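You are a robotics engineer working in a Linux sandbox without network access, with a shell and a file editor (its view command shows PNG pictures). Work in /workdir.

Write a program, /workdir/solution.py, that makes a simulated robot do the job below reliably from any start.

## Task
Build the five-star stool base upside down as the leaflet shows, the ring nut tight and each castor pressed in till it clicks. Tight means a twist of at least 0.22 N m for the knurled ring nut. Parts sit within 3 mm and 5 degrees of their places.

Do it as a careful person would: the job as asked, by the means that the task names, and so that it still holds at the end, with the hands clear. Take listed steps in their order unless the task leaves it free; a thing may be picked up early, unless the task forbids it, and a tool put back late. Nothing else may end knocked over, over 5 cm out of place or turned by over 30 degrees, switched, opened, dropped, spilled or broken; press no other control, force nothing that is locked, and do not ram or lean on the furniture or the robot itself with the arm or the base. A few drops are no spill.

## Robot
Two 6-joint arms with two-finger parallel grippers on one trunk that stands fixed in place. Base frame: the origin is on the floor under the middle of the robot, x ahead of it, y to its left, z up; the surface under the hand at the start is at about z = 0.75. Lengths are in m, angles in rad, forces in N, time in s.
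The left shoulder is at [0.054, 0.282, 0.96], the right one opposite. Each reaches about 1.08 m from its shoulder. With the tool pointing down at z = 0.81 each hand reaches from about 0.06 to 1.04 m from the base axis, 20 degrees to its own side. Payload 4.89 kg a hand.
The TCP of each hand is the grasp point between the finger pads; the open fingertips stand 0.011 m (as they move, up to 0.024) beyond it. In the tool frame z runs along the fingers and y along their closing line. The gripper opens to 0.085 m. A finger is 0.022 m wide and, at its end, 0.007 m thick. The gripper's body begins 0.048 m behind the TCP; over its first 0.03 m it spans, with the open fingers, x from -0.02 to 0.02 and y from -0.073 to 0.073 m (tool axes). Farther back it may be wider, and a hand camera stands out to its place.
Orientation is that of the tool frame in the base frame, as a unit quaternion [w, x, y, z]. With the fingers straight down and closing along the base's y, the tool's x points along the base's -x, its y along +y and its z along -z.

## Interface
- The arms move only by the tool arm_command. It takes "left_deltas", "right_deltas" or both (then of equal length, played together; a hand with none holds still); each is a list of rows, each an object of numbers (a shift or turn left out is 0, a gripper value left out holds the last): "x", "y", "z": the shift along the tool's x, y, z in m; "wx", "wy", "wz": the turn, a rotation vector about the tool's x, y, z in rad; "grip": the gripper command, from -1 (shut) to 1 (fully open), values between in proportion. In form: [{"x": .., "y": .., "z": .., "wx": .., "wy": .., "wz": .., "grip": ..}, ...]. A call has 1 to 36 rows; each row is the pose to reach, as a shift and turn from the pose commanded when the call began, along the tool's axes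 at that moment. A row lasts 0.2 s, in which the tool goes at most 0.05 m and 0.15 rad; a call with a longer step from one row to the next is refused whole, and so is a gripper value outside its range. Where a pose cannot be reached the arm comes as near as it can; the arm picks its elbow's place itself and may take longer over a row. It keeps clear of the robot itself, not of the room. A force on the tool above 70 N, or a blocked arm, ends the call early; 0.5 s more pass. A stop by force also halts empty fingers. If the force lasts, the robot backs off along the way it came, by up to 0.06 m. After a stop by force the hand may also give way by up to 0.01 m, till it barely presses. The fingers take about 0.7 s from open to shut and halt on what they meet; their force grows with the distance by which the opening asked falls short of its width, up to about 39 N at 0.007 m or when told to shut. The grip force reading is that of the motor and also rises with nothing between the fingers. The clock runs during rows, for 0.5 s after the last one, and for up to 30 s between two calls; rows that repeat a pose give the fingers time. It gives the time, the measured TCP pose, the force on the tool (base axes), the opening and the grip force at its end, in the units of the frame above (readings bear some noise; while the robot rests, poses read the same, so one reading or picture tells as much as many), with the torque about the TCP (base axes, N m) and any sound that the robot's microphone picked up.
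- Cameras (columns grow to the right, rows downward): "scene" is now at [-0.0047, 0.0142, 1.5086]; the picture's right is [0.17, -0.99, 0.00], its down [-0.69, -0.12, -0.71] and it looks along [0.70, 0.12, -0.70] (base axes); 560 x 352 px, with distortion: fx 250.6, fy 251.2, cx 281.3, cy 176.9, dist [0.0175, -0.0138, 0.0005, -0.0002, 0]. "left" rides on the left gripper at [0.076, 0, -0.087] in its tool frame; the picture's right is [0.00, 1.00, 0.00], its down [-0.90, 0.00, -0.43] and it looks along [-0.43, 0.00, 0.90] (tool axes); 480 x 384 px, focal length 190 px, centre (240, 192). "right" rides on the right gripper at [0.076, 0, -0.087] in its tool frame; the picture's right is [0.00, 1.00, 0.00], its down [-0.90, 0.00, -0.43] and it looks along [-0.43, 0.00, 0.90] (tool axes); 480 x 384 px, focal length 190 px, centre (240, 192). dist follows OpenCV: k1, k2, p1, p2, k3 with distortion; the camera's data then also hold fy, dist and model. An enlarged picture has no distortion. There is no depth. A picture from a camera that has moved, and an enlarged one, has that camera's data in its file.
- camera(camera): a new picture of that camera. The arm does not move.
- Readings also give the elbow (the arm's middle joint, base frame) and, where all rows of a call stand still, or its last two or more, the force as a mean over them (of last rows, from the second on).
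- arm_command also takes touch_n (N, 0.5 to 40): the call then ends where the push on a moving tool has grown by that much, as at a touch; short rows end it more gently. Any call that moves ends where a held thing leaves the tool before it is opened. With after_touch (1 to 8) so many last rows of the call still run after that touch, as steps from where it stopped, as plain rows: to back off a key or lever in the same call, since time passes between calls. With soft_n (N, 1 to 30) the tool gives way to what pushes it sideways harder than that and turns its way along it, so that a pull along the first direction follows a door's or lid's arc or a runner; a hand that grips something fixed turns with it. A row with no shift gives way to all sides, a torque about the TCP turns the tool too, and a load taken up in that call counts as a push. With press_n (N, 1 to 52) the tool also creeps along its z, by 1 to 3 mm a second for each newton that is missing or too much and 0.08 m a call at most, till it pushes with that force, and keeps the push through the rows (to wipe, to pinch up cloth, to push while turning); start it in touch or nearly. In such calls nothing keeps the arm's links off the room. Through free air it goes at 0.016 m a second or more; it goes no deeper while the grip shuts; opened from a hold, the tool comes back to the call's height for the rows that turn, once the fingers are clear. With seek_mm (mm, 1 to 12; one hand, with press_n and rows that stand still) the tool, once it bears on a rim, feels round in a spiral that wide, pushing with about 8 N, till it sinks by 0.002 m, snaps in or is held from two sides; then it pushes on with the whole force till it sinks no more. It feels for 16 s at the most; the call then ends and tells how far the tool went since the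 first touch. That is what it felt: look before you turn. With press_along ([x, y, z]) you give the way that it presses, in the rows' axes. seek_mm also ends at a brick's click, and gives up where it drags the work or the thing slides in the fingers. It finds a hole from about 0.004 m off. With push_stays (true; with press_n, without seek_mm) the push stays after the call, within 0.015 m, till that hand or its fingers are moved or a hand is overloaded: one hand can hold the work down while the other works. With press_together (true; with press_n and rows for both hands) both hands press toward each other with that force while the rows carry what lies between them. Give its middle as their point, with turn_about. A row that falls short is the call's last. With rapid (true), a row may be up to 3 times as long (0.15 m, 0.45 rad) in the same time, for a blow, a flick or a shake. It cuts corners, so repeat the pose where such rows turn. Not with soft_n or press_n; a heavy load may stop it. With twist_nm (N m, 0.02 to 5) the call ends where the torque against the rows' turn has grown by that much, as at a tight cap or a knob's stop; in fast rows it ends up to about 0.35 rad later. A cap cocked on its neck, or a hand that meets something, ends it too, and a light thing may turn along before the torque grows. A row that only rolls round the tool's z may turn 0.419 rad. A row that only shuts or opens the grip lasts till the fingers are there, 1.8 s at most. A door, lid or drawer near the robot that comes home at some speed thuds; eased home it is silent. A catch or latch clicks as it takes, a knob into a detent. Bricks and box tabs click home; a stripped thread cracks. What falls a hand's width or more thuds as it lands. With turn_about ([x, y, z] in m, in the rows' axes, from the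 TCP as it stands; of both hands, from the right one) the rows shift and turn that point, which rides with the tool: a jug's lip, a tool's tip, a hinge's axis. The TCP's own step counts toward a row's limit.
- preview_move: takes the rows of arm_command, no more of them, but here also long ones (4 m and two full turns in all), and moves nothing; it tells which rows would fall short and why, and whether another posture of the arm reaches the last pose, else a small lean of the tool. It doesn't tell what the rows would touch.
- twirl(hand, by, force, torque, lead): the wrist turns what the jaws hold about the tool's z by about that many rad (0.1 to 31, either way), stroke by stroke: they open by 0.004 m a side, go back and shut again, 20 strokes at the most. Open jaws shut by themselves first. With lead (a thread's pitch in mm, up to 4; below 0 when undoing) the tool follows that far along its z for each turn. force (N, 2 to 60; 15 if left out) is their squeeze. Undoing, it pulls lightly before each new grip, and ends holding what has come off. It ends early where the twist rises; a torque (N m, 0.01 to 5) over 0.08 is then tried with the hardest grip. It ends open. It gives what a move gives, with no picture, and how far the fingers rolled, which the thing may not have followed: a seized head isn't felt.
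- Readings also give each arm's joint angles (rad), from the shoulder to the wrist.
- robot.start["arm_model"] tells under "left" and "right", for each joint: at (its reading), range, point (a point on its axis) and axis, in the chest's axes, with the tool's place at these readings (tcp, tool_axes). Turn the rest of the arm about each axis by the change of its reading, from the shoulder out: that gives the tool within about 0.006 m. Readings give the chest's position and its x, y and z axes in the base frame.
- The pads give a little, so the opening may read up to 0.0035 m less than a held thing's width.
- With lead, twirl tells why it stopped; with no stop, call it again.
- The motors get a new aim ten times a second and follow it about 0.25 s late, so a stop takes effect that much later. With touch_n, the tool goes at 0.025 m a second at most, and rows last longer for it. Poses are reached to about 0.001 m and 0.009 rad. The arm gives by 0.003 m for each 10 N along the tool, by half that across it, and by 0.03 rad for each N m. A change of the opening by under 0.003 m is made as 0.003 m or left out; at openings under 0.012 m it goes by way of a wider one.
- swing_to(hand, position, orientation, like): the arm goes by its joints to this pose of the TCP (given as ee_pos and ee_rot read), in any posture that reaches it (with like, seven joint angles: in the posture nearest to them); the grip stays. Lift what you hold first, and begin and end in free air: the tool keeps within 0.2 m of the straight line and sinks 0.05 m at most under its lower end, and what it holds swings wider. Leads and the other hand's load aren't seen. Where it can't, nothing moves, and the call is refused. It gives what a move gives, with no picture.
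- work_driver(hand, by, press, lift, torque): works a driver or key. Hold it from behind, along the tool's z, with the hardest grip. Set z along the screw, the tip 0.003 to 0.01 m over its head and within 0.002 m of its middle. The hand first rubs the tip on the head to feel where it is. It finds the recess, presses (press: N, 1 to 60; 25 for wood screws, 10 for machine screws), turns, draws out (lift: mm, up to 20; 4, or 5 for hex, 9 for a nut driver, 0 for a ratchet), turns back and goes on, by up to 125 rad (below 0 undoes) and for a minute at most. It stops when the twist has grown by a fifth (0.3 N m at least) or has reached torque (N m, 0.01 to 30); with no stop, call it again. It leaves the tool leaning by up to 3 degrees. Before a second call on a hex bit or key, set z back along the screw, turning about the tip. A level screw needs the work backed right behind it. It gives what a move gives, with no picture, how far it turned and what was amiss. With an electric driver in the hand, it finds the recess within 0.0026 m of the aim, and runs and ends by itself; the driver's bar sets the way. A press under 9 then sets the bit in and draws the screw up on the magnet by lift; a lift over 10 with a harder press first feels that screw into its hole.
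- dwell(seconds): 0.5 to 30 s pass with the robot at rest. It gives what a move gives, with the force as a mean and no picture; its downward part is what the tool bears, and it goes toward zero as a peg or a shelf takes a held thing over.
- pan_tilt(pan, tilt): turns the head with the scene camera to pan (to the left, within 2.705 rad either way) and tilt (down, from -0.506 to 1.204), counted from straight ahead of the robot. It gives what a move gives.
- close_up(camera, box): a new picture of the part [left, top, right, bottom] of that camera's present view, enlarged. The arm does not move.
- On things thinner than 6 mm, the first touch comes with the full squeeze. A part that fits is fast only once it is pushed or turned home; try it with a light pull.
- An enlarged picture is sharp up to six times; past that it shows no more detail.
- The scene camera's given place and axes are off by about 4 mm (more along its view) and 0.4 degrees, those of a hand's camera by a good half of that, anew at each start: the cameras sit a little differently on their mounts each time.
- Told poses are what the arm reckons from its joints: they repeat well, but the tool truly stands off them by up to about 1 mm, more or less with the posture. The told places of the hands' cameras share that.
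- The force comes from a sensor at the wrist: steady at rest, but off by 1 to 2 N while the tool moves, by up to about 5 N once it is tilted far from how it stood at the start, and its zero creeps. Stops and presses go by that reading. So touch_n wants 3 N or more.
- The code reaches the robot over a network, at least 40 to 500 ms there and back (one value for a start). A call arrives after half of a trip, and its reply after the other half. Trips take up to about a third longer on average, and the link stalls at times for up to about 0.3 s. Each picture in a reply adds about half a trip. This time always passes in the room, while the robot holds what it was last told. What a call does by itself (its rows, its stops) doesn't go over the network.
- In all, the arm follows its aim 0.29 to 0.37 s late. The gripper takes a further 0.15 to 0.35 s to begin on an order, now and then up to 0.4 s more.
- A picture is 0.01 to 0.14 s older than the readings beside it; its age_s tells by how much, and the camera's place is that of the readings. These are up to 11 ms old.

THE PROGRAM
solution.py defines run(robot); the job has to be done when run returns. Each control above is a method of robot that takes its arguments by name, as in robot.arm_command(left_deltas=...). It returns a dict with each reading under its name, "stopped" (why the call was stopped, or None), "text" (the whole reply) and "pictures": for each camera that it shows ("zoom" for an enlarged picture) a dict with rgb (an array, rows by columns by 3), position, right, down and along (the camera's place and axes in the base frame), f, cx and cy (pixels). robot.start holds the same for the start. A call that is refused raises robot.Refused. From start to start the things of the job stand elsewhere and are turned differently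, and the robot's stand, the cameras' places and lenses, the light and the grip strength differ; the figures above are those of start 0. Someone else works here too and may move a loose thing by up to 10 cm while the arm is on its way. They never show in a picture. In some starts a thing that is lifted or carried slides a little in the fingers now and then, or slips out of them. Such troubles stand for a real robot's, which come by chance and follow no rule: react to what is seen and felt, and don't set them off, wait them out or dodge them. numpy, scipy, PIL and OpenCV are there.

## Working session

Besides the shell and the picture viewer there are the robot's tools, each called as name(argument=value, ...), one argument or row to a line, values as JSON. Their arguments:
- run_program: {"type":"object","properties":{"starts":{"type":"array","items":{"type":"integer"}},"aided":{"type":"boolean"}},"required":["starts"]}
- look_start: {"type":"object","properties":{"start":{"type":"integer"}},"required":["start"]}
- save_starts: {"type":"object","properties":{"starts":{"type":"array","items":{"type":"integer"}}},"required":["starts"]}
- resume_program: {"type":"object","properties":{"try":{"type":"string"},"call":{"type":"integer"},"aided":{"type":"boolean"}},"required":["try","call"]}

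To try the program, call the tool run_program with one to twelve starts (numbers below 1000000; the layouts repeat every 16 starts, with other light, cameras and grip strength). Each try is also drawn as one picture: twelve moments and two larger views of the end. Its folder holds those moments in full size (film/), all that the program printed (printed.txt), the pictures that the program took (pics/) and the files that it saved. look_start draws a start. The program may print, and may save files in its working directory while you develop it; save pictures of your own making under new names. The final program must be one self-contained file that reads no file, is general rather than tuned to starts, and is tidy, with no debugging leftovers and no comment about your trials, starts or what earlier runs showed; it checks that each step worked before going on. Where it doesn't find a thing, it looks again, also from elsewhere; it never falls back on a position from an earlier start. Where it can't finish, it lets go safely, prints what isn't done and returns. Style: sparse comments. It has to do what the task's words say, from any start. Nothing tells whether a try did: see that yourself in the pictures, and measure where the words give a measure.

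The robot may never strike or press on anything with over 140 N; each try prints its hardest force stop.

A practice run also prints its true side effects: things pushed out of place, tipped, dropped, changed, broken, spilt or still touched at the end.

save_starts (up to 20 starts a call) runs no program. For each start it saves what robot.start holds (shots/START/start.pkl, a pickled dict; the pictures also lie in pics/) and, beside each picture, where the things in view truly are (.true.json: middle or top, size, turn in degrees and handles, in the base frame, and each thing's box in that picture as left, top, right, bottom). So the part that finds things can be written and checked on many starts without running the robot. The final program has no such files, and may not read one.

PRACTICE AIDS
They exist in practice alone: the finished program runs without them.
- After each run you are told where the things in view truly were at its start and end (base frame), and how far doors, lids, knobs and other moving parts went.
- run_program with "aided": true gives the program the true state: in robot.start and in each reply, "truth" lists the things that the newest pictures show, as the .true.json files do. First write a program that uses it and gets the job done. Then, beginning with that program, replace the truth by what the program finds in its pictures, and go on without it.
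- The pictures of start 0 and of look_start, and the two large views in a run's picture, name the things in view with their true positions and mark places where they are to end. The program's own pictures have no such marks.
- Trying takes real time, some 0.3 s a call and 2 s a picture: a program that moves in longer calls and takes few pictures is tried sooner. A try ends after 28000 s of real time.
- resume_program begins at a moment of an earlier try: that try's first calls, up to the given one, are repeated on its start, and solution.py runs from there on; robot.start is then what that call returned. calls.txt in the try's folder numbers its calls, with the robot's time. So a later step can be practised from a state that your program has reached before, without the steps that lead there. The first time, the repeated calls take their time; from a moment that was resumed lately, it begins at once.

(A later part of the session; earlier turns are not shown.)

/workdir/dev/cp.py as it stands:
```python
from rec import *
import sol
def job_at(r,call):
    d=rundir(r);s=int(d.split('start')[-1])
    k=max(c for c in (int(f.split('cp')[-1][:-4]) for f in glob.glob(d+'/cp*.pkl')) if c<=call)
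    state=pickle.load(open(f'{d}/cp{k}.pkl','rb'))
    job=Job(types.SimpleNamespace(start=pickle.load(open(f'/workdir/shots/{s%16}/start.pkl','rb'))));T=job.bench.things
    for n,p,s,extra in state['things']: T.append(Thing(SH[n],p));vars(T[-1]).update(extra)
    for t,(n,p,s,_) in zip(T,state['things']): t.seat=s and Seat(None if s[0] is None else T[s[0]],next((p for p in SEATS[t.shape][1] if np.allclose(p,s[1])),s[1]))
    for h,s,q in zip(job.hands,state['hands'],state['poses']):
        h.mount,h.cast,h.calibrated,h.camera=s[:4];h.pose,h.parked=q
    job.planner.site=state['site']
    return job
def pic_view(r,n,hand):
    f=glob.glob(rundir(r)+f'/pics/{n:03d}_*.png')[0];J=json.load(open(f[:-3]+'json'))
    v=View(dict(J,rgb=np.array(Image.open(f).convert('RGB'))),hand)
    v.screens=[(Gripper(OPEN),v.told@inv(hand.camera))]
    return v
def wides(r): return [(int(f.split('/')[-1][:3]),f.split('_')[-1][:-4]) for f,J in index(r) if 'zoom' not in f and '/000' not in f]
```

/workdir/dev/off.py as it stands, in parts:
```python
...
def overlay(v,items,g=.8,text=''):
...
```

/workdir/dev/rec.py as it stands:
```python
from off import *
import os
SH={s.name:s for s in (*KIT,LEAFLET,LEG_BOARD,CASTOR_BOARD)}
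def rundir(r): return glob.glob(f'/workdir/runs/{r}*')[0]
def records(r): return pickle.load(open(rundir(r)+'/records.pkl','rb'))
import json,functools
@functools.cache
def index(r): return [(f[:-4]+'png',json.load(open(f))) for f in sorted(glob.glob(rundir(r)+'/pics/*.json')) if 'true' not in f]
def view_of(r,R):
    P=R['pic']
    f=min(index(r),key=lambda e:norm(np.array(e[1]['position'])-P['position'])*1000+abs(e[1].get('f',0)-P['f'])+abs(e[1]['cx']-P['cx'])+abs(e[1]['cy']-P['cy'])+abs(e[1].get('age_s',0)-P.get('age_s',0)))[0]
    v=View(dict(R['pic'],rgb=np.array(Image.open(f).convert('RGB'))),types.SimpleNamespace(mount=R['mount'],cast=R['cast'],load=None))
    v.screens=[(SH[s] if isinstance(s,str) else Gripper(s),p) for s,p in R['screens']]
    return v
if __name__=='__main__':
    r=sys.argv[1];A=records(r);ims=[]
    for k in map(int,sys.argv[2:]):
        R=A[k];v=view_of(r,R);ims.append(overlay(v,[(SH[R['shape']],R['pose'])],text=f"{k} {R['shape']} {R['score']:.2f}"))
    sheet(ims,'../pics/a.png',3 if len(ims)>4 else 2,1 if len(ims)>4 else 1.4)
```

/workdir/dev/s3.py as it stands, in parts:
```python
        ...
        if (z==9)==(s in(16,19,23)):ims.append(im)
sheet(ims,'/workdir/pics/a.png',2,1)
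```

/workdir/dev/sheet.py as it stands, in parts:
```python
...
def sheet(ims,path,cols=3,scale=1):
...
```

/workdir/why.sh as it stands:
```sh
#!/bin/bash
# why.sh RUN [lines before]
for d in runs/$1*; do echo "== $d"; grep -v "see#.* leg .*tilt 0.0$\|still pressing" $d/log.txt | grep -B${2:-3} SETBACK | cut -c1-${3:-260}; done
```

run_program(
  starts=[20,22,24,49,50,51,58,59],
)

```text
start 20: the program ran to its end; ended at 1100 s after 572 calls; force stops 0; side effects: none; picture: runs/021_start20/film.png
truly, at the start (base frame, m): slotted hub middle [0.722, 0.17, 0.783], turned 45.0 degrees; aluminium leg middle [0.631, 0.547, 0.777], turned -87.0 degrees; nylon sleeve middle [0.647, -0.109, 0.771], turned -91.0 degrees; aluminium leg middle [0.687, 0.55, 0.777], turned -87.0 degrees; nylon sleeve middle [0.736, -0.064, 0.771], turned -96.0 degrees; aluminium leg middle [0.743, 0.553, 0.777], turned -87.0 degrees; nylon sleeve middle [0.728, 0.01, 0.759], turned -175.0 degrees; aluminium leg middle [0.799, 0.557, 0.777], turned -87.0 degrees; aluminium leg middle [0.855, 0.56, 0.777], turned -87.0 degrees; nylon sleeve middle [0.841, -0.027, 0.771], turned 49.0 degrees; retaining plate middle [0.943, 0.611, 0.767], turned -87.0 degrees; push-in castor middle [0.595, -0.209, 0.783], turned -14.0 degrees; push-in castor middle [0.713, -0.13, 0.785], turned 36.0 degrees; push-in castor middle [0.795, -0.203, 0.783], turned -1.0 degrees; push-in castor middle [0.866, -0.117, 0.785], turned 175.0 degrees; push-in castor middle [0.962, -0.151, 0.776], turned -76.0 degrees
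truly, at the end (base frame, m): slotted hub middle [0.723, 0.22, 0.783], turned 16.0 degrees; aluminium leg middle [0.63, 0.29, 0.768], turned 142.0 degrees; nylon sleeve middle [0.92, 0.208, 0.776], turned -62.0 degrees; aluminium leg middle [0.764, 0.328, 0.768], turned 70.0 degrees; nylon sleeve middle [0.79, 0.399, 0.776], turned -50.0 degrees; aluminium leg middle [0.758, 0.101, 0.768], turned -74.0 degrees; nylon sleeve middle [0.564, 0.105, 0.776], turned 124.0 degrees; aluminium leg middle [0.844, 0.211, 0.768], turned -2.0 degrees; nylon sleeve middle [0.779, 0.028, 0.776], turned 24.0 degrees; aluminium leg middle [0.627, 0.148, 0.768], turned -145.0 degrees; nylon sleeve middle [0.571, 0.336, 0.776], turned 72.0 degrees; retaining plate middle [0.725, 0.217, 0.794], turned -101.0 degrees; push-in castor middle [0.551, 0.097, 0.81], turned -146.0 degrees; push-in castor middle [0.784, 0.013, 0.81], turned -73.0 degrees; push-in castor middle [0.935, 0.207, 0.81], turned -2.0 degrees; push-in castor middle [0.794, 0.414, 0.81], turned 75.0 degrees
Trying again: the hub is not where it was.
The base is built.

start 22: the program ran to its end; ended at 1030 s after 568 calls; force stops 0; side effects: none; picture: runs/021_start22/film.png
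truly, at the start (base frame, m): slotted hub middle [0.774, 0.265, 0.783], turned 127.0 degrees; aluminium leg middle [0.627, 0.544, 0.777], turned -86.0 degrees; nylon sleeve middle [0.629, -0.051, 0.771], turned -111.0 degrees; aluminium leg middle [0.683, 0.548, 0.777], turned -86.0 degrees; nylon sleeve middle [0.594, -0.137, 0.771], turned -3.0 degrees; aluminium leg middle [0.739, 0.552, 0.777], turned -86.0 degrees; nylon sleeve middle [0.758, -0.118, 0.771], turned 51.0 degrees; aluminium leg middle [0.795, 0.556, 0.777], turned -86.0 degrees; nylon sleeve middle [0.983, -0.009, 0.762], turned 146.0 degrees; aluminium leg middle [0.851, 0.559, 0.777], turned -86.0 degrees; nylon sleeve middle [0.951, -0.109, 0.759], turned -151.0 degrees; retaining plate middle [0.938, 0.611, 0.767], turned -86.0 degrees; push-in castor middle [0.607, -0.198, 0.803], turned -86.0 degrees; push-in castor middle [0.672, -0.121, 0.803], turned -86.0 degrees; push-in castor middle [0.738, -0.199, 0.783], turned 33.0 degrees; push-in castor middle [0.812, -0.111, 0.803], turned -86.0 degrees
truly, at the end (base frame, m): slotted hub middle [0.719, 0.218, 0.783], turned 88.0 degrees; aluminium leg middle [0.757, 0.103, 0.768], turned -72.0 degrees; nylon sleeve middle [0.783, 0.403, 0.776], turned -77.0 degrees; aluminium leg middle [0.627, 0.289, 0.768], turned 144.0 degrees; nylon sleeve middle [0.918, 0.215, 0.776], turned 16.0 degrees; aluminium leg middle [0.76, 0.331, 0.768], turned 72.0 degrees; nylon sleeve middle [0.566, 0.333, 0.776], turned 85.0 degrees; aluminium leg middle [0.842, 0.216, 0.768], turned 0.0 degrees; nylon sleeve middle [0.561, 0.107, 0.776], turned 176.0 degrees; aluminium leg middle [0.624, 0.15, 0.768], turned -145.0 degrees; nylon sleeve middle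 [0.78, 0.031, 0.776], turned -167.0 degrees; retaining plate middle [0.723, 0.217, 0.794], turned -118.0 degrees; push-in castor middle [0.788, 0.418, 0.81], turned 72.0 degrees; push-in castor middle [0.934, 0.215, 0.81], turned 0.0 degrees; push-in castor middle [0.553, 0.343, 0.81], turned 144.0 degrees; push-in castor middle [0.785, 0.016, 0.81], turned -72.0 degrees
Trying again: the way was not clear, or the part slipped.
The base is built.

start 24: the program ran to its end; ended at 1151 s after 591 calls; force stops 0; side effects: none; picture: runs/021_start24/film.png
truly, at the start (base frame, m): slotted hub middle [0.76, 0.262, 0.783], turned 96.0 degrees; aluminium leg middle [0.632, 0.628, 0.777], turned -90.0 degrees; nylon sleeve middle [0.554, 0.023, 0.76], turned -105.0 degrees; aluminium leg middle [0.688, 0.628, 0.777], turned -90.0 degrees; nylon sleeve middle [0.649, 0.052, 0.762], turned 20.0 degrees; aluminium leg middle [0.744, 0.628, 0.777], turned -90.0 degrees; nylon sleeve middle [0.722, 0.0, 0.771], turned -82.0 degrees; aluminium leg middle [0.8, 0.629, 0.777], turned -90.0 degrees; nylon sleeve middle [0.85, 0.099, 0.762], turned -14.0 degrees; aluminium leg middle [0.856, 0.629, 0.777], turned -90.0 degrees; nylon sleeve middle [0.89, 0.03, 0.771], turned 171.0 degrees; retaining plate middle [1.011, 0.683, 0.765], turned 100.0 degrees; push-in castor middle [0.549, -0.072, 0.778], turned -11.0 degrees; push-in castor middle [0.639, -0.043, 0.783], turned 8.0 degrees; push-in castor middle [0.723, -0.139, 0.783], turned 25.0 degrees; push-in castor middle [0.819, -0.063, 0.803], turned -90.0 degrees
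truly, at the end (base frame, m): slotted hub middle [0.726, 0.282, 0.783], turned 87.0 degrees; aluminium leg middle [0.763, 0.167, 0.768], turned -73.0 degrees; nylon sleeve middle [0.785, 0.095, 0.776], turned -94.0 degrees; aluminium leg middle [0.636, 0.355, 0.768], turned 143.0 degrees; nylon sleeve middle [0.576, 0.401, 0.776], turned 53.0 degrees; aluminium leg middle [0.77, 0.394, 0.768], turned 71.0 degrees; nylon sleeve middle [0.925, 0.276, 0.776], turned -49.0 degrees; aluminium leg middle [0.849, 0.278, 0.768], turned -1.0 degrees; nylon sleeve middle [0.795, 0.465, 0.776], turned 9.0 degrees; aluminium leg middle [0.631, 0.215, 0.768], turned -145.0 degrees; nylon sleeve middle [0.568, 0.172, 0.776], turned -172.0 degrees; retaining plate middle [0.73, 0.281, 0.794], turned 62.0 degrees; push-in castor middle [0.801, 0.48, 0.81], turned 71.0 degrees; push-in castor middle [0.563, 0.411, 0.81], turned 143.0 degrees; push-in castor middle [0.941, 0.276, 0.81], turned -1.0 degrees; push-in castor middle [0.79, 0.08, 0.81], turned -73.0 degrees
Trying again: the sleeve is not where it was.
The base is built.

start 49: the program ran to its end; ended at 951 s after 516 calls; force stops 0; side effects: none; picture: runs/021_start49/film.png
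truly, at the start (base frame, m): slotted hub middle [0.809, 0.273, 0.783], turned -174.0 degrees; aluminium leg middle [0.626, 0.58, 0.777], turned -93.0 degrees; nylon sleeve middle [0.565, -0.012, 0.762], turned 71.0 degrees; aluminium leg middle [0.682, 0.577, 0.777], turned -93.0 degrees; nylon sleeve middle [0.778, -0.046, 0.771], turned 5.0 degrees; aluminium leg middle [0.738, 0.574, 0.777], turned -93.0 degrees; nylon sleeve middle [0.655, -0.113, 0.771], turned -121.0 degrees; aluminium leg middle [0.794, 0.57, 0.777], turned -93.0 degrees; nylon sleeve middle [0.986, -0.011, 0.762], turned 156.0 degrees; aluminium leg middle [0.849, 0.567, 0.777], turned -93.0 degrees; nylon sleeve middle [0.849, -0.034, 0.771], turned -93.0 degrees; retaining plate middle [0.943, 0.607, 0.767], turned -93.0 degrees; push-in castor middle [0.616, -0.193, 0.783], turned 24.0 degrees; push-in castor middle [0.591, -0.107, 0.783], turned -160.0 degrees; push-in castor middle [0.77, -0.205, 0.784], turned -29.0 degrees; push-in castor middle [0.82, -0.113, 0.803], turned -90.0 degrees
truly, at the end (base frame, m): slotted hub middle [0.734, 0.224, 0.783], turned 161.0 degrees; aluminium leg middle [0.77, 0.114, 0.768], turned -73.0 degrees; nylon sleeve middle [0.58, 0.345, 0.776], turned 98.0 degrees; aluminium leg middle [0.641, 0.3, 0.768], turned 143.0 degrees; nylon sleeve middle [0.797, 0.414, 0.776], turned 37.0 degrees; aluminium leg middle [0.774, 0.342, 0.768], turned 72.0 degrees; aluminium leg middle [0.855, 0.227, 0.768], turned 0.0 degrees; nylon sleeve middle [0.793, 0.042, 0.776], turned 133.0 degrees; aluminium leg middle [0.638, 0.16, 0.768], turned -145.0 degrees; nylon sleeve middle [0.931, 0.227, 0.776], turned -81.0 degrees; retaining plate middle [0.736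, 0.228, 0.794], turned -124.0 degrees; push-in castor middle [0.568, 0.354, 0.81], turned 143.0 degrees; push-in castor middle [0.563, 0.107, 0.81], turned -146.0 degrees; push-in castor middle [0.802, 0.429, 0.81], turned 72.0 degrees; push-in castor middle [0.798, 0.027, 0.81], turned -72.0 degrees; push-in castor middle [0.947, 0.227, 0.81], turned 0.0 degrees
The base is built.

start 50: the program ran to its end; ended at 1005 s after 525 calls; force stops 0; side effects: none; picture: runs/021_start50/film.png
truly, at the start (base frame, m): slotted hub middle [0.727, 0.112, 0.783], turned -71.0 degrees; aluminium leg middle [0.607, 0.475, 0.777], turned -90.0 degrees; nylon sleeve middle [0.77, -0.122, 0.771], turned -25.0 degrees; aluminium leg middle [0.663, 0.475, 0.777], turned -90.0 degrees; nylon sleeve middle [0.608, -0.181, 0.771], turned 158.0 degrees; aluminium leg middle [0.719, 0.475, 0.777], turned -90.0 degrees; nylon sleeve middle [0.738, -0.186, 0.771], turned 117.0 degrees; aluminium leg middle [0.775, 0.475, 0.777], turned -90.0 degrees; nylon sleeve middle [0.982, -0.141, 0.762], turned 117.0 degrees; aluminium leg middle [0.831, 0.475, 0.777], turned -90.0 degrees; nylon sleeve middle [0.805, -0.021, 0.762], turned -22.0 degrees; retaining plate middle [0.922, 0.52, 0.767], turned -90.0 degrees; push-in castor middle [0.628, -0.287, 0.783], turned -25.0 degrees; push-in castor middle [0.636, -0.112, 0.783], turned 69.0 degrees; push-in castor middle [0.718, -0.267, 0.784], turned 172.0 degrees; push-in castor middle [0.82, -0.213, 0.803], turned -90.0 degrees
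truly, at the end (base frame, m): slotted hub middle [0.721, 0.134, 0.783], turned -58.0 degrees; aluminium leg middle [0.624, 0.207, 0.768], turned 141.0 degrees; nylon sleeve middle [0.554, 0.025, 0.776], turned -18.0 degrees; aluminium leg middle [0.761, 0.242, 0.768], turned 69.0 degrees; nylon sleeve middle [0.565, 0.254, 0.776], turned -157.0 degrees; aluminium leg middle [0.748, 0.016, 0.768], turned -74.0 degrees; aluminium leg middle [0.617, 0.067, 0.768], turned -147.0 degrees; nylon sleeve middle [0.768, -0.057, 0.776], turned 116.0 degrees; aluminium leg middle [0.837, 0.125, 0.768], turned -3.0 degrees; nylon sleeve middle [0.788, 0.312, 0.776], turned -14.0 degrees; retaining plate middle [0.717, 0.133, 0.794], turned -121.0 degrees; push-in castor middle [0.541, 0.017, 0.81], turned -146.0 degrees; push-in castor middle [0.928, 0.12, 0.81], turned -3.0 degrees; push-in castor middle [0.793, 0.327, 0.81], turned 69.0 degrees; push-in castor middle [0.772, -0.072, 0.81], turned -74.0 degrees; push-in castor middle [0.553, 0.264, 0.81], turned 141.0 degrees
The base is built.

start 51: the program ran to its end; ended at 1453 s after 715 calls; force stops 0; side effects: none; picture: runs/021_start51/film.png
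truly, at the start (base frame, m): slotted hub middle [0.78, 0.237, 0.783], turned -13.0 degrees; aluminium leg middle [0.607, 0.574, 0.777], turned -90.0 degrees; nylon sleeve middle [0.683, -0.083, 0.772], turned 76.0 degrees; aluminium leg middle [0.663, 0.574, 0.777], turned -90.0 degrees; nylon sleeve middle [0.755, -0.104, 0.771], turned 113.0 degrees; aluminium leg middle [0.719, 0.574, 0.777], turned -90.0 degrees; nylon sleeve middle [0.683, -0.129, 0.771], turned -125.0 degrees; aluminium leg middle [0.775, 0.574, 0.777], turned -90.0 degrees; nylon sleeve middle [0.797, -0.049, 0.771], turned -14.0 degrees; aluminium leg middle [0.831, 0.574, 0.777], turned -90.0 degrees; nylon sleeve middle [0.918, -0.07, 0.771], turned 61.0 degrees; retaining plate middle [0.922, 0.62, 0.767], turned -90.0 degrees; push-in castor middle [0.599, -0.202, 0.783], turned 0.0 degrees; push-in castor middle [0.618, -0.112, 0.783], turned 12.0 degrees; push-in castor middle [0.702, -0.189, 0.783], turned 85.0 degrees; push-in castor middle [0.847, -0.108, 0.783], turned 69.0 degrees
truly, at the end (base frame, m): slotted hub middle [0.729, 0.234, 0.783], turned 16.0 degrees; aluminium leg middle [0.636, 0.303, 0.768], turned 142.0 degrees; nylon sleeve middle [0.925, 0.226, 0.776], turned 73.0 degrees; aluminium leg middle [0.769, 0.343, 0.768], turned 71.0 degrees; nylon sleeve middle [0.794, 0.415, 0.776], turned 151.0 degrees; aluminium leg middle [0.764, 0.116, 0.768], turned -73.0 degrees; nylon sleeve middle [0.568, 0.121, 0.776], turned -71.0 degrees; aluminium leg middle [0.849, 0.227, 0.768], turned -1.0 degrees; nylon sleeve middle [0.576, 0.35, 0.776], turned 22.0 degrees; aluminium leg middle [0.631, 0.164, 0.768], turned -146.0 degrees; nylon sleeve middle [0.786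, 0.043, 0.776], turned 69.0 degrees; retaining plate middle [0.73, 0.231, 0.794], turned -121.0 degrees; push-in castor middle [0.791, 0.029, 0.81], turned -73.0 degrees; push-in castor middle [0.564, 0.36, 0.81], turned 142.0 degrees; push-in castor middle [0.555, 0.112, 0.81], turned -145.0 degrees; push-in castor middle [0.799, 0.43, 0.81], turned 70.0 degrees
Trying again: a sleeve is not in its seat.
Trying again: a sleeve was not found.
Trying again: no way to take a sleeve.
Trying again: the fingers missed a sleeve.
The base is built.

start 58: the program ran to its end; ended at 1014 s after 507 calls; force stops 0; side effects: none; picture: runs/021_start58/film.png
truly, at the start (base frame, m): slotted hub middle [0.744, 0.226, 0.783], turned -132.0 degrees; aluminium leg middle [0.61, 0.553, 0.777], turned -88.0 degrees; nylon sleeve middle [0.587, -0.039, 0.771], turned 32.0 degrees; aluminium leg middle [0.666, 0.554, 0.777], turned -88.0 degrees; nylon sleeve middle [0.684, -0.01, 0.771], turned -143.0 degrees; aluminium leg middle [0.722, 0.556, 0.777], turned -88.0 degrees; nylon sleeve middle [0.728, -0.112, 0.771], turned -81.0 degrees; aluminium leg middle [0.778, 0.557, 0.777], turned -88.0 degrees; nylon sleeve middle [0.838, 0.074, 0.762], turned 136.0 degrees; aluminium leg middle [0.834, 0.559, 0.777], turned -88.0 degrees; nylon sleeve middle [0.859, -0.068, 0.771], turned 54.0 degrees; retaining plate middle [0.924, 0.607, 0.767], turned -88.0 degrees; push-in castor middle [0.574, -0.241, 0.777], turned 131.0 degrees; push-in castor middle [0.618, -0.118, 0.783], turned 52.0 degrees; push-in castor middle [0.741, -0.199, 0.783], turned -7.0 degrees; push-in castor middle [1.001, -0.118, 0.774], turned 81.0 degrees
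truly, at the end (base frame, m): slotted hub middle [0.732, 0.217, 0.783], turned -129.0 degrees; aluminium leg middle [0.635, 0.294, 0.768], turned 142.0 degrees; nylon sleeve middle [0.924, 0.215, 0.776], turned 61.0 degrees; aluminium leg middle [0.77, 0.331, 0.768], turned 70.0 degrees; nylon sleeve middle [0.569, 0.109, 0.776], turned -144.0 degrees; aluminium leg middle [0.763, 0.106, 0.768], turned -73.0 degrees; nylon sleeve middle [0.575, 0.34, 0.776], turned -38.0 degrees; aluminium leg middle [0.849, 0.216, 0.768], turned -1.0 degrees; nylon sleeve middle [0.796, 0.402, 0.776], turned 160.0 degrees; aluminium leg middle [0.63, 0.153, 0.768], turned -145.0 degrees; nylon sleeve middle [0.786, 0.033, 0.776], turned 57.0 degrees; retaining plate middle [0.729, 0.22, 0.794], turned -119.0 degrees; push-in castor middle [0.79, 0.018, 0.81], turned -72.0 degrees; push-in castor middle [0.555, 0.101, 0.81], turned -145.0 degrees; push-in castor middle [0.94, 0.215, 0.81], turned -1.0 degrees; push-in castor middle [0.563, 0.35, 0.81], turned 143.0 degrees
The base is built.

start 59: the program ran to its end; ended at 1440 s after 717 calls; force stops 0; side effects: none; picture: runs/021_start59/film.png
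truly, at the start (base frame, m): slotted hub middle [0.744, 0.207, 0.783], turned 170.0 degrees; aluminium leg middle [0.62, 0.579, 0.777], turned -91.0 degrees; nylon sleeve middle [0.585, -0.029, 0.771], turned 6.0 degrees; aluminium leg middle [0.676, 0.578, 0.777], turned -91.0 degrees; nylon sleeve middle [0.619, -0.145, 0.771], turned -136.0 degrees; aluminium leg middle [0.731, 0.576, 0.777], turned -91.0 degrees; nylon sleeve middle [0.736, -0.071, 0.771], turned 117.0 degrees; aluminium leg middle [0.787, 0.575, 0.777], turned -91.0 degrees; nylon sleeve middle [0.788, -0.054, 0.771], turned 113.0 degrees; aluminium leg middle [0.843, 0.574, 0.777], turned -91.0 degrees; nylon sleeve middle [0.952, 0.014, 0.762], turned -166.0 degrees; retaining plate middle [0.936, 0.617, 0.767], turned -91.0 degrees; push-in castor middle [0.603, -0.237, 0.781], turned 59.0 degrees; push-in castor middle [0.68, -0.112, 0.803], turned -90.0 degrees; push-in castor middle [0.68, -0.185, 0.783], turned 88.0 degrees; push-in castor middle [0.82, -0.112, 0.803], turned -90.0 degrees
truly, at the end (base frame, m): slotted hub middle [0.733, 0.225, 0.783], turned 161.0 degrees; aluminium leg middle [0.769, 0.114, 0.768], turned -73.0 degrees; aluminium leg middle [0.854, 0.227, 0.768], turned -1.0 degrees; nylon sleeve middle [0.792, 0.042, 0.776], turned -107.0 degrees; aluminium leg middle [0.637, 0.16, 0.768], turned -145.0 degrees; nylon sleeve middle [0.579, 0.346, 0.776], turned 142.0 degrees; aluminium leg middle [0.774, 0.342, 0.768], turned 71.0 degrees; nylon sleeve middle [0.93, 0.226, 0.776], turned 0.0 degrees; aluminium leg middle [0.639, 0.301, 0.768], turned 143.0 degrees; nylon sleeve middle [0.575, 0.117, 0.776], turned -145.0 degrees; retaining plate middle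 [0.734, 0.229, 0.794], turned -121.0 degrees; push-in castor middle [0.567, 0.356, 0.81], turned 143.0 degrees; push-in castor middle [0.804, 0.428, 0.81], turned 71.0 degrees; push-in castor middle [0.562, 0.107, 0.81], turned -145.0 degrees; push-in castor middle [0.797, 0.027, 0.81], turned -72.0 degrees; push-in castor middle [0.945, 0.226, 0.81], turned 0.0 degrees
Trying again: the way was not clear, or the part slipped.
Trying again: a leg is not in its seat.
Trying again: a sleeve is not in its seat.
Trying again: a castor did not click.
Trying again: a castor is not in its seat.
The base is built.
```

```bash
cd /workdir && grep -H "leant\|blocked\|out of reach\|heard" runs/021*/log.txt | grep -v "'snap'" | cut -c1-200; ./why.sh 021 5 200
```

```text
runs/021_start50/log.txt:[479 t886 c86]    EXTRA arm_command {'left hand out of reach, approached as far as the arm can': 'row 27 (row 27: joint 6 at its end (1 is at the shoulder); short by 0.005 m a
runs/021_start50/log.txt:[481 t887 c86]    EXTRA arm_command {'left hand out of reach, approached as far as the arm can': 'row 1 (row 1: joint 6 at its end (1 is at the shoulder); short by 0.012 m and
runs/021_start50/log.txt:[482 t890 c86]    EXTRA arm_command {'left hand out of reach, approached as far as the arm can': 'row 2 (row 2: joint 6 at its end (1 is at the shoulder); short by 0.03 m and 
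runs/021_start59/log.txt:[89 t188 c51]    EXTRA arm_command {'heard': 'thud'}
== runs/021_start20
[176 t312 c67]   see#70 retaining plate 0.86 moved [-0.2   0.25 -0.82] [-0.12  0.13 -0.  ] at [721.11 216.29 830.  ] tilt 0.44
[176 t312 c67]   see#71 hub 0.61 moved [ 1.29 -0.35 -0.07] [-0.  -0.  -0.3] at [723.11 215.29 748.48] tilt 0.0
[176 t312 c67]   off [-2.    1.   45.52] [-0.4  -0.18 -0.  ]
[178 t314 c67]   see#72 retaining plate 0.89 moved [ 0.15 -0.09  0.19] [-0.03  0.14  0.  ] at [723.48 215.48 818.39] tilt 0.17
[178 t314 c67]   see#73 hub 0.41 moved [0.35 0.04 0.01] [ 0.   -0.   -0.09] at [723.46 215.33 748.49] tilt 0.0
[178 t314 c67] SETBACK the hub is not where it was
== runs/021_start22
[390 t670 c77]   see#136 sleeve 0.94 moved [ 0.25 -0.24 -1.2 ] [ 0.    0.   -0.19] at [779.4   31.23 761.87] tilt 0.0
[392 t674 c77]   see#137 castor 0.78 moved [ 1.02 -1.59 -3.03] [-0.   -0.    0.11] at [ 670.78 -107.35  759.12] tilt 0.0
[392 t674 c77] carry castor left cost 0.22 [ 671.99 -123.3   817.22] to seat [783.15 402.66 767.28] tilts 0.0 0.0
[395 t680 c77]   grip 48.8 49 [ 0.4 -0.7 -0.3]
[397 t684 c77]    STOP arm_command stopped in row 9 (left hand): the held thing left the tool; the commanded pose is now the measured one
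[397 t684 c77] SETBACK the way was not clear, or the part slipped
== runs/021_start24
[380 t679 c73]   see#140 castor 0.76 moved [0.66 1.18 2.29] [-12.03 -11.73   2.65] at [808.34 454.34 800.26] tilt 16.83
[380 t679 c74]   see#141 sleeve 0.61 moved [-0.12  0.14 -0.01] [-0. -0.  0.] at [794.33 465.82 763.18] tilt 0.0
[380 t679 c74]   off [ 14.01 -11.48  32.69] [  0.08 -16.83  -0.  ]
[382 t681 c74]   see#142 castor 0.67 moved [-1.3  -0.66 -2.89] [-2.    1.36 -2.47] at [792.57 463.4  787.86] tilt 2.23
[382 t681 c74]   see#143 sleeve 0.53 moved [-6.16  3.73  0.  ] [-0. -0.  0.] at [788.16 469.55 763.18] tilt 0.0
[382 t681 c74] SETBACK the sleeve is not where it was
== runs/021_start49
== runs/021_start50
== runs/021_start51
[293 t580 c69]   enter [ 0.32 -0.02 13.56] [-0.3 -0.4  1.1] 0.4
[294 t581 c69]    STOP arm_command stopped in row 1 (left hand): TOUCH
[294 t581 c69]   down [ 0.04 -0.17 12.74] [-0.6 -0.6  2. ]
[297 t584 c69]   see#117 sleeve 0.4 moved [-0.37  4.21 -0.01] [ 0.  0. -0.] at [923.05 230.24 762.44] tilt 0.0
[297 t584 c70]   see#118 sleeve 0.47 moved [ 3.66  1.85 -5.27] [6.91 2.97 2.06] at [926.27 229.67 757.31] tilt 7.52
[297 t584 c70] SETBACK a sleeve is not in its seat
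--
[358 t678 c80]   enter [ 0.89 -0.22 13.23] [-0.1 -0.5 -0.1] 0.3
[359 t680 c80]    STOP arm_command stopped in row 1 (right hand): TOUCH
[359 t680 c80]   down [ 0.59 -0.02  4.03] [ 0.6 -0.2  1.8]
[362 t683 c80]   see#148 sleeve 0.96 moved [-0.03  0.32  0.26] [0. 0. 0.] at [567.33 121.46 762.35] tilt 0.0
[362 t683 c81]   see#149 sleeve 0.96 moved [ 0.16 -0.25  1.53] [-0.  0.  0.] at [567.52 120.89 763.63] tilt 0.0
[362 t683 c81] SETBACK a sleeve was not found
--
[408 t756 c101]   see#175 sleeve 0.57 moved [-6.51  0.06  0.2 ] [ 0.09  2.46 -0.6 ] at [796.43 956.42 759.55] tilt 85.83
[408 t756 c101]   cand 2 sleeve [864. 947. 760.] 87 0.5
[409 t756 c101]   see#176 sleeve 0.5 moved [-0.4  -5.74  0.14] [ -0.95 -15.97   0.95] at [863.09 956.25 759.31] tilt 85.76
[409 t756 c101]   cand 2 sleeve [931. 943. 760.] 78 0.49
[410 t756 c102]   see#177 sleeve 0.64 moved [-4.48  2.95 -0.02] [ 7.81 -7.12 -8.82] at [926.6  961.06 758.67] tilt 84.89
[410 t756 c102] SETBACK no way to take a sleeve
--
[432 t793 c111]   see#189 sleeve 0.67 moved [ 1.65 -4.42 -0.01] [3.17 2.99 3.08] at [1050.64  117.76  758.29] tilt 42.83
[436 t820 c112]   see#190 sleeve 0.69 moved [-86.3   -8.43  62.2 ] [-0.02 -8.9   5.78] at [966.29 108.39 819.06] tilt 34.03
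[438 t824 c113]   see#191 sleeve 0.63 moved [-1.32  9.9  16.03] [ 2.69 15.13  6.7 ] at [962.23 117.69 837.54] tilt 48.3
[438 t824 c113] carry sleeve left cost 7.17 [973.19 120.03 847.52] to spot [679.78 381.42 757.85] tilts 21.7 10.0
[441 t832 c113]   grip 0.0 23 [-0.4  0.5  0.7]
[441 t832 c113] SETBACK the fingers missed a sleeve
== runs/021_start58
== runs/021_start59
[78 t167 c51]   lay 0 [-0.01  0.73  1.13]
[84 t178 c51] carry leg left cost 0.61 [842.64 574.08 786.17] to seat [730.05 229.58 750.  ] tilts 0.0 0.0
[87 t185 c51]   grip 28.3 28.3 [0.1 0.9 0.6]
[89 t188 c51]    STOP arm_command stopped in row 4 (left hand): the held thing left the tool; the commanded pose is now the measured one
[89 t188 c51]    EXTRA arm_command {'heard': 'thud'}
[89 t188 c51] SETBACK the way was not clear, or the part slipped
--
[190 t386 c71]   off [-0.56 -0.31 38.41] [ 0.1   0.11 -0.32]
[192 t389 c71]   enter [-0.17  0.48 28.7 ] [-1.5  0.9 -0.3] -2.2
[193 t391 c71]    STOP arm_command stopped in row 1 (left hand): TOUCH
[193 t391 c71]   down [-0.42  0.89 22.94] [-0.7 -0.2 -0.1]
[196 t394 c72]   see#69 leg 0.85 moved [-1.59  1.55 15.4 ] [-4.09 -9.08 -0.08] at [731.42 229.94 784.44] tilt 9.96
[196 t394 c72] SETBACK a leg is not in its seat
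--
[354 t697 c84]   enter [-0.04 -0.09 13.99] [-1.1  0.   0.8] -0.9
[355 t698 c84]    STOP arm_command stopped in row 1 (left hand): TOUCH
[355 t698 c84]   down [-0.08  0.07 13.78] [-1.1  0.2 -0.3]
[358 t701 c84]   see#128 sleeve 0.42 moved [ 1.83  2.82 -0.  ] [-0. -0. -0.] at [930.24 228.26 762.59] tilt 0.0
[358 t701 c84]   see#129 sleeve 0.43 moved [-3.58  1.46  4.29] [ 0.   -0.    4.54] at [924.83 226.9  766.88] tilt 0.0
[358 t701 c84] SETBACK a sleeve is not in its seat
--
[499 t948 c101]   press 20 [-2.67 -4.33 -9.1 ] [-5.8  7.4 19.1]
[500 t950 c101]   press 26 [-2.57 -4.36 -9.2 ] [-4.7  7.3 24.7]
[501 t952 c101]   press 32 [-2.35 -4.34 -9.21] [-6.8  9.5 31.4]
[502 t954 c101]   press 38 [-2.06 -4.55 -9.1 ] [-5.7 11.6 37.7]
[503 t956 c101]   press 44 [ -2.38  -5.47 -10.4 ] [-4.2 13.5 40.2]
[505 t960 c101] SETBACK a castor did not click
[509 t969 c102]   star 0.74 [-0.47 -0.81  0.  ] 0.0
[526 t998 c103]   see#184 castor 0.16 moved [-8.94  1.22  1.16] [ -0.     0.   -11.47] at [775.34 424.92 769.65] tilt 0.0
[526 t998 c103] SETBACK a castor is not in its seat
```

```bash
cd /workdir && awk -F'[[ ]' '$2>=490 && $2<=499' runs/021_start59/log.txt | cut -c1-200; echo; awk -F'[[ ]' '$2>=474 && $2<=490' runs/021_start50/log.txt | cut -c1-330; echo; grep -h "  down" runs/021*/log.txt | awk -F'[][]' '{split($4,a," "); if (a[3]>2.5) print}' | cut -c1-90; awk -F'[[ ]' '$2>=362 && $2<=470' runs/021_start51/log.txt | grep -A1 "cand" | grep -v "^--" | paste - - | awk '{print}' | sed 's/moved.*tilt//; s/\[[0-9]* t[0-9]* c[0-9]*\]//g' | cut -c1-110
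```

```text
[491 t932 c100]   see#175 castor 0.84 moved [-1.16  1.3  -3.49] [-6.21 -6.15 -0.18] at [799.05 410.39 785.31] tilt 8.58
[491 t932 c101]   see#176 sleeve 0.71 moved [-2.81  2.5  -0.01] [-0. -0.  0.] at [791.71 417.55 762.44] tilt 0.0
[491 t932 c101]   off [ 7.34 -7.16 18.47] [ 0.14 -8.57 -0.  ]
[493 t934 c101]   see#177 castor 0.87 moved [-0.03  0.01  0.31] [0.06 0.26 0.37] at [791.76 417.21 789.89] tilt 0.08
[493 t934 c101]   see#178 sleeve 0.64 moved [-6.9   6.24  0.  ] [-0.  0.  0.] at [784.81 423.78 762.45] tilt 0.0
[493 t934 c101]   off [ 6.96 -6.58 23.04] [ 0.05 -0.06  0.  ]
[495 t937 c101]   enter [-0.14  0.22 13.34] [ 0.6 -0.4 -0.2] 0.1
[496 t939 c101]   down [-0.04  0.42 -2.56] [ 0.4 -1.3 -0.2]
[497 t943 c101]   swivelled [-0.62  0.63  2.73] [-0.4 -0.6 -1.7] [ 0.05 -0.01 -0.07]
[498 t945 c101]   press 12 [-2.79 -4.19 -8.99] [-4.5  3.7 10.9]
[499 t948 c101]   press 20 [-2.67 -4.33 -9.1 ] [-5.8  7.4 19.1]

[479 t886 c86]    EXTRA arm_command {'left hand out of reach, approached as far as the arm can': 'row 27 (row 27: joint 6 at its end (1 is at the shoulder); short by 0.005 m and 0.035 rad)'}
[480 t886 c86]   see#160 castor 0.93 moved [-0.59  0.66 -1.08] [-0.    0.    0.56] at [911.9  122.67 766.91] tilt 0.0
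[481 t887 c86]    EXTRA arm_command {'left hand out of reach, approached as far as the arm can': 'row 1 (row 1: joint 6 at its end (1 is at the shoulder); short by 0.012 m and 0.052 rad)'}
[482 t890 c86]    EXTRA arm_command {'left hand out of reach, approached as far as the arm can': 'row 2 (row 2: joint 6 at its end (1 is at the shoulder); short by 0.03 m and 0.035 rad)'}
[483 t892 c86]   grip 49.5 49 [-0.1 -1.   0.2]
[484 t898 c86]   swivelled [ 0.66 -0.98 35.42] [ 0.4 -0.4  0.2] [0.01 0.04 0.04]
[485 t900 c86]   press 12 [ 1.12 -0.99 34.92] [-1.3  0.1 11.9]
[486 t902 c86]    EXTRA arm_command {'heard': 'snap'}
[486 t902 c86]   press 20 [ 1.17 -1.13 33.62] [-3.1  1.2 20.2]

[231 t398 c75]   down [ 0.85 -0.25  7.49] [ 0.9 -1.5 -0.7]
[288 t520 c79]   down [ 0.67 -0.51  4.47] [ 0.  -0.6  0.7]
[305 t545 c81]   down [ 0.4  -0.09  5.84] [-0.1 -1.   0.5]
[321 t568 c83]   down [ 0.25 -0.51  4.06] [-0.4  0.1  0.5]
[340 t602 c84]   down [0.08 0.34 6.82] [0.4 0.2 0.3]
[372 t659 c86]   down [ 0.28 -0.34  4.49] [-0.2  0.2  0.2]
[473 t860 c97]   down [-0.98  0.68  3.92] [ 0.1 -0.9  3.3]
[508 t947 c98]   down [0.41 0.16 3.51] [ 0.1 -1.3  3.1]
[555 t1065 c106]   down [ 0.48 -0.52  2.62] [-1.1 -2.5  0.5]
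[199 t330 c58]   down [-0.56 -0.33  8.26] [ 0.7 -0.6 -0.4]
[265 t451 c61]   down [0.46 0.32 4.49] [-0.5 -0.2 -0.6]
[283 t477 c63]   down [0.61 0.15 4.36] [ 0.1 -0.4 -1.2]
[300 t504 c65]   down [0.64 0.48 6.06] [-0.5  0.  -0.2]
[329 t547 c68]   down [0.05 0.03 4.05] [ 0.4 -0.9 -1.1]
[387 t668 c76]   down [ 0.49 -0.63  5.32] [ 0.5 -0.8 -0.3]
[509 t905 c98]   down [-0.15  0.07  2.51] [-1.8 -3.1  0.4]
[190 t348 c58]   down [ 0.26 -0.01 16.71] [ 0.8  0.8 -2.1]
[207 t374 c59]   down [0.27 0.28 7.62] [-0.1  0.4  1.3]
[283 t519 c63]   down [-0.3   0.17  3.46] [-0.3  0.1  0. ]
[299 t544 c65]   down [0.35 0.51 3.98] [-1.8 -1.1  5.5]
[319 t575 c66]   down [-0.28 -0.2   3.11] [ 0.2 -0.1  0.5]
[341 t608 c69]   down [ 0.44 -0.21  5.24] [-0.1  0.9  0.5]
[369 t658 c72]   down [0.38 0.11 3.26] [-0.4 -0.2  0. ]
[481 t889 c88]   down [0.4  0.06 2.73] [-0.1 -2.3 -1.6]
[198 t335 c63]   down [-0.22 -0.22  7.44] [-0.3  0.   0.9]
[259 t452 c66]   down [ 0.38 -0.02  2.72] [-0.2 -0.1  0.8]
[275 t475 c68]   down [0.48 0.41 4.55] [-0.5  0.   0.4]
[291 t498 c71]   down [ 0.06 -0.05  5.13] [-0.2  0.   1.4]
[307 t521 c73]   down [ 0.3  -0.57  3.37] [-0.1 -0.4  0.3]
[335 t565 c75]   down [-0.28  0.01  2.94] [0.2 0.2 1.2]
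[354 t599 c76]   down [-0.28  0.35  4.16] [-0.5  0.3 -0.6]
[206 t385 c68]   down [-0.07  0.04  8.31] [-0.6 -0.7 -0.6]
[280 t525 c71]   down [ 0.15 -0.79  5.85] [ 0.1 -1.6  1.1]
[297 t551 c73]   down [ 0.23 -0.08  5.12] [-0.8 -1.6  1.1]
[316 t578 c74]   down [ 0.28 -0.15  6.96] [-1.5 -0.5  1.5]
[334 t606 c76]   down [-0.15 -0.43  5.17] [-0.8 -1.1  0.8]
[367 t657 c78]   down [-1.32 -0.89  8.92] [ 0.6 -0.6  1.7]
[384 t683 c79]   down [0.99 0.07 3.72] [-0.2 -0.3  1.6]
[411 t727 c82]   down [ 0.28 -0.22  2.65] [ 0.3 -1.6  0.7]
[473 t864 c86]   down [0.27 0.24 2.99] [ 0.8 -1.4  4.2]
[504 t944 c87]   down [ 0.43 -0.73  4.07] [ 0.9 -1.9  3.7]
[198 t388 c59]   down [-0.17  0.29  8.32] [-0.4  0.8  0.3]
[256 t519 c64]   down [0.04 0.13 5.05] [-0.9 -0.4  1.5]
[274 t548 c66]   down [ 0.25 -0.72  4.31] [-0.4 -1.1  1.7]
[294 t581 c69]   down [ 0.04 -0.17 12.74] [-0.6 -0.6  2. ]
[341 t652 c79]   down [ 0.65 -0.07  6.2 ] [ 0.  -0.7  0.8]
[359 t680 c80]   down [ 0.59 -0.02  4.03] [ 0.6 -0.2  1.8]
[496 t920 c133]   down [ 0.22 -0.94  8.05] [-0.3  0.4  1.3]
[536 t988 c136]   down [-0.96  1.3   3.45] [ 1.2 -1.5  0.3]
[568 t1070 c138]   down [-0.11  0.08  3.27] [-0.7  1.9  3. ]
[601 t1158 c139]   down [0.57 0.64 3.45] [ 2.  -1.6 -0.4]
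[195 t353 c63]   down [0.1  0.2  7.92] [-0.5  0.   0.8]
[258 t482 c67]   down [ 0.76 -0.43  3.97] [-0.3  0.4  1.2]
[274 t509 c70]   down [0.42 0.1  4.4 ] [-0.3  0.4  1.6]
[291 t535 c72]   down [ 0.51 -0.5   3.31] [-1.   0.3  1.1]
[308 t560 c73]   down [ 0.34 -0.35  4.86] [0.1 0.2 1.9]
[327 t596 c74]   down [ 0.19 -0.12  3.53] [-0.3 -0.1  1.4]
[193 t391 c71]   down [-0.42  0.89 22.94] [-0.7 -0.2 -0.1]
[260 t509 c76]   down [0.13 0.08 7.85] [-0.1  0.6 -0.8]
[318 t638 c80]   down [-0.04 -0.23  3.95] [0.2 0.1 1.4]
[339 t671 c82]   down [0.38 0.39 4.63] [-0.2 -0.1  0.6]
[355 t698 c84]   down [-0.08  0.07 13.78] [-1.1  0.2 -0.3]
[410 t785 c93]   down [-0.53 -1.6   7.91] [-0.3 -0.1  0.7]
[432 t818 c94]   down [-0.25 -0.19  7.18] [-0.4 -0.3  0.3]
[475 t905 c98]   down [-0.12 -0.38  3.71] [ 0.1 -0.8  1.5]
[562 t1064 c112]   down [-0.18 -1.08  5.88] [ 0.  -0.1  1.4]
[580 t1101 c114]   down [1.08 0.16 3.6 ] [0.2 0.3 0.3]
[648 t1260 c120]   down [0.43 0.15 5.73] [-0.3  1.1  1.3]
   cand 0 sleeve [525. 438. 761.] 78 0.39	   see#155 sleeve 0.62  94.2
   cand 0 sleeve [523. 296. 760.] 77 0.38	   see#156 sleeve 0.31  82.44
   cand 1 sleeve [913. 949. 763.] 123 0.63	   see#157 sleeve 0.62  122.89
   cand 1 sleeve [898. 950. 763.] 58 0.62	   see#158 sleeve 0.7  57.08
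   cand 0 sleeve [907. 946. 761.] 82 0.71	   see#160 sleeve 0.59  86.96
   cand 0 sleeve [928. 946. 760.] 83 0.66	   see#161 sleeve 0.66  84.99
   cand 0 sleeve [961. 941. 760.] 86 0.62	   see#162 sleeve 0.49  85.87
   cand 0 sleeve [1029.  938.  760.] 85 0.61	   see#163 sleeve 0.6  85.68
   cand 0 sleeve [1030.  938.  760.] 84 0.6	   see#164 sleeve 0.6  86.26
   cand 0 sleeve [1030.  927.  760.] 90 0.6	   see#165 sleeve 0.59  89.96
   cand 1 sleeve [907. 946. 760.] 82 0.71	   see#166 sleeve 0.59  86.94
   cand 1 sleeve [1031.  939.  760.] 82 0.6	   see#167 sleeve 0.56  85.76
   cand 1 sleeve [1024.  928.  760.] 90 0.57	   see#168 sleeve 0.6  90.11
   cand 1 sleeve [770. 940. 760.] 82 0.54	   see#169 sleeve 0.5  85.86
   cand 1 sleeve [831. 947. 760.] 82 0.52	   see#170 sleeve 0.46  85.9
   cand 1 sleeve [776. 946. 760.] 84 0.52	   see#171 sleeve 0.57  87.86
   cand 2 sleeve [907. 946. 760.] 82 0.71	   see#172 sleeve 0.6  86.87
   cand 2 sleeve [828. 946. 760.] 83 0.58	   see#173 sleeve 0.47  84.93
   cand 2 sleeve [766. 941. 760.] 86 0.56	   see#174 sleeve 0.49  85.84
   cand 2 sleeve [803. 941. 760.] 86 0.55	   see#175 sleeve 0.57  85.83
   cand 2 sleeve [864. 947. 760.] 87 0.5	   see#176 sleeve 0.5  85.76
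   cand 2 sleeve [931. 943. 760.] 78 0.49	   see#177 sleeve 0.64  84.89
   cand 0 sleeve [1156.  -21.  760.] 82 0.5	   see#183 sleeve 0.56  89.53
   cand 0 sleeve [522. 304. 760.] 80 0.42	   see#184 sleeve 0.28  80.76
   cand 0 sleeve [519. 232. 760.] 84 0.4	   see#185 sleeve 0.27  65.46
   cand 0 sleeve [522. 315. 760.] 78 0.39	   see#186 sleeve 0.32  71.5
   cand 0 sleeve [526. 479. 765.] 2 0.39	   see#187 sleeve 0.26  10.43
   cand 0 sleeve [520. 377. 760.] 79 0.38	   see#188 sleeve 0.36  79.93
   cand 1 sleeve [1059.  123.  769.] 40 0.57	   see#189 sleeve 0.67  42.83
   cand 0 sleeve [1157.  430.  760.] 69 0.54	   see#197 sleeve 0.6  68.45
   cand 0 sleeve [507. 399. 760.] 82 0.42	   see#198 sleeve 0.28  80.61
   cand 0 sleeve [514. 400. 760.] 80 0.36	   see#199 sleeve 0.33  79.71
   cand 0 sleeve [522. 270. 760.] 78 0.36	   see#200 sleeve 0.38  65.72
   cand 0 sleeve [514. 484. 760.] 86 0.35	   see#201 sleeve 0.25  74.04
   cand 1 sleeve [939. 205. 764.] 63 0.81	   see#202 sleeve 0.84  63.09
   cand 0 sleeve [1017.  380.  760.] 80 0.48	   see#203 sleeve 0.47  79.52
   cand 0 sleeve [1056.  418.  760.] 84 0.44	   see#204 sleeve 0.56  78.6
   cand 0 sleeve [1053.  416.  760.] 84 0.41	
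```

```bash
cd /workdir/dev && export OMP_NUM_THREADS=1 OPENBLAS_NUM_THREADS=1 && awk -F'[[ ]' '$2>=480 && $2<=490' ../runs/021_start59/log.txt | cut -c1-170; awk -F'[[ ]' '$2>=343 && $2<=353' ../runs/021_start59/log.txt | cut -c1-170;  awk -F'[[ ]' '$2>=280 && $2<=292' ../runs/021_start51/log.txt | cut -c1-170; cat > show.py <<'EOF'
from cp import *
ims=[]
for a in sys.argv[1:]:
    r,ks=a.split(':')
    r=r.replace('/','_start')
    for k in map(int,ks.split(',')):
        R=records(r)[k];v=view_of(r,R);ims.append(overlay(v,[(SH[R['shape']],R['pose'])],text=f"{k} {R['shape']} {R['score']:.2f}"))
sheet(ims,'/workdir/pics/a.png',3,1)
EOF
python3 show.py 021/59:174,176,178 021/59:126,127,128 021/51:115,116,117
```

```text
[480 t912 c99]   see#170 castor 0.82 moved [ 0.86 -0.15 -2.46] [ 1.48 -0.09 -0.21] at [679.57 -96.54 759.58] tilt 1.49
[480 t912 c99] carry castor left cost 0.22 [ 679.44 -114.03  817.25] to seat [795.96 411.84 766.94] tilts 1.49 0.0
[483 t920 c99]   grip 49.2 49 [0.2 0.6 0.1]
[486 t926 c99]   see#171 castor 0.83 moved [ 0.39 -1.08  2.19] [-11.32 -10.53  -0.12] at [805.35 399.23 801.67] tilt 15.55
[486 t926 c100]   see#172 sleeve 0.7 moved [-0.16  0.75 -0.08] [-0. -0.  0.] at [795.8  412.59 762.46] tilt 0.0
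[486 t926 c100]   off [  9.54 -13.36  34.8 ] [ -0.2  -15.55  -0.  ]
[488 t928 c100]   see#173 castor 0.85 moved [-0.01 -0.23 -0.6 ] [-0.06  0.03  0.19] at [796.54 412.81 790.58] tilt 0.34
[488 t928 c100]   see#174 sleeve 0.63 moved [-1.29  2.46 -0.01] [-0. -0.  0.] at [794.52 415.05 762.46] tilt 0.0
[488 t928 c100]   off [ 2.02 -2.24 23.73] [ 0.3  -0.16  0.  ]
[344 t679 c83]   see#123 sleeve 0.95 moved [ 1.09  1.02 -2.98] [-0.  0.  0.] at [787.55 -54.03 756.7 ] tilt 0.0
[344 t679 c83] carry sleeve left cost 1.13 [787.55 -54.03 771.7 ] to seat [926.99 226.56 762.43] tilts 10.0 10.0
[347 t686 c83]   grip 22.8 23 [-0.1  0.6  0.5]
[350 t690 c83]   see#124 sleeve 0.84 moved [-1.43  4.54 -2.43] [29.62  4.61  2.73] at [925.34 238.01 797.1 ] tilt 30.16
[350 t690 c83]   see#125 leg 0.89 moved [ 1.11 -0.54  0.06] [-0. -0.  0.] at [735.12 228.49 748.7 ] tilt 0.0
[350 t690 c83]   off [-2.76 11.99 34.61] [ 24.32 -17.84   0.  ]
[352 t693 c84]   see#126 sleeve 0.74 moved [ 0.1  -0.44 -0.35] [-6.32  2.38 -0.04] at [927.28 224.15 786.87] tilt 6.9
[352 t693 c84]   see#127 leg 0.75 moved [ 0.32 -3.39  0.1 ] [-0.   -0.    2.15] at [735.47 220.68 748.79] tilt 0.0
[352 t693 c84]   off [-1.13 -1.29 24.28] [-2.56  6.41 -0.  ]
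[282 t564 c68]   grip 22.4 23 [-0.1 -0.3  0.4]
[285 t569 c68]   see#109 sleeve 0.8 moved [-0.16 -0.1  -0.29] [ 0.55 -0.19  0.03] at [923.69 224.83 796.82] tilt 0.65
[285 t569 c68]   see#110 leg 0.92 moved [0.04 0.18 0.09] [ 0.  -0.  -0.1] at [730.28 230.41 748.6 ] tilt 0.0
[285 t569 c68]   off [ 0.47 -0.61 34.42] [ 0.48 -0.44 -0.  ]
[287 t571 c68]   see#111 sleeve 0.84 moved [-2.57 -2.78 -3.  ] [-13.4   14.12  -0.01] at [917.62 219.11 784.74] tilt 19.28
[287 t571 c68]   see#112 leg 0.88 moved [-0.06  0.36  0.05] [ 0.   -0.   -0.41] at [730.24 231.61 748.65] tilt 0.0
[287 t571 c68]   off [-5.52 -6.15 22.29] [-0.09 19.28 -0.  ]
[289 t574 c69]   see#113 sleeve 0.8 moved [-0.69 -1.24 -1.22] [-9.52  2.7  -0.37] at [920.94 221.34 785.76] tilt 10.21
[289 t574 c69]   see#114 leg 0.83 moved [0.33 0.18 0.  ] [ 0.   -0.    0.19] at [730.56 231.41 748.65] tilt 0.0
[289 t574 c69]   off [-2.53 -4.34 23.31] [-5.   8.9 -0. ]
[291 t576 c69]   see#115 sleeve 0.8 moved [ 0.15 -1.03 -1.65] [-0.25 -6.69 -0.47] at [925.96 224.28 784.59] tilt 7.0
[291 t576 c69]   see#116 leg 0.56 moved [-0.05  0.16 -0.  ] [-0.    0.    0.15] at [730.49 231.26 748.65] tilt 0.0
[291 t576 c69]   off [ 2.54 -1.75 22.14] [-4.95 -4.95 -0.  ]
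```

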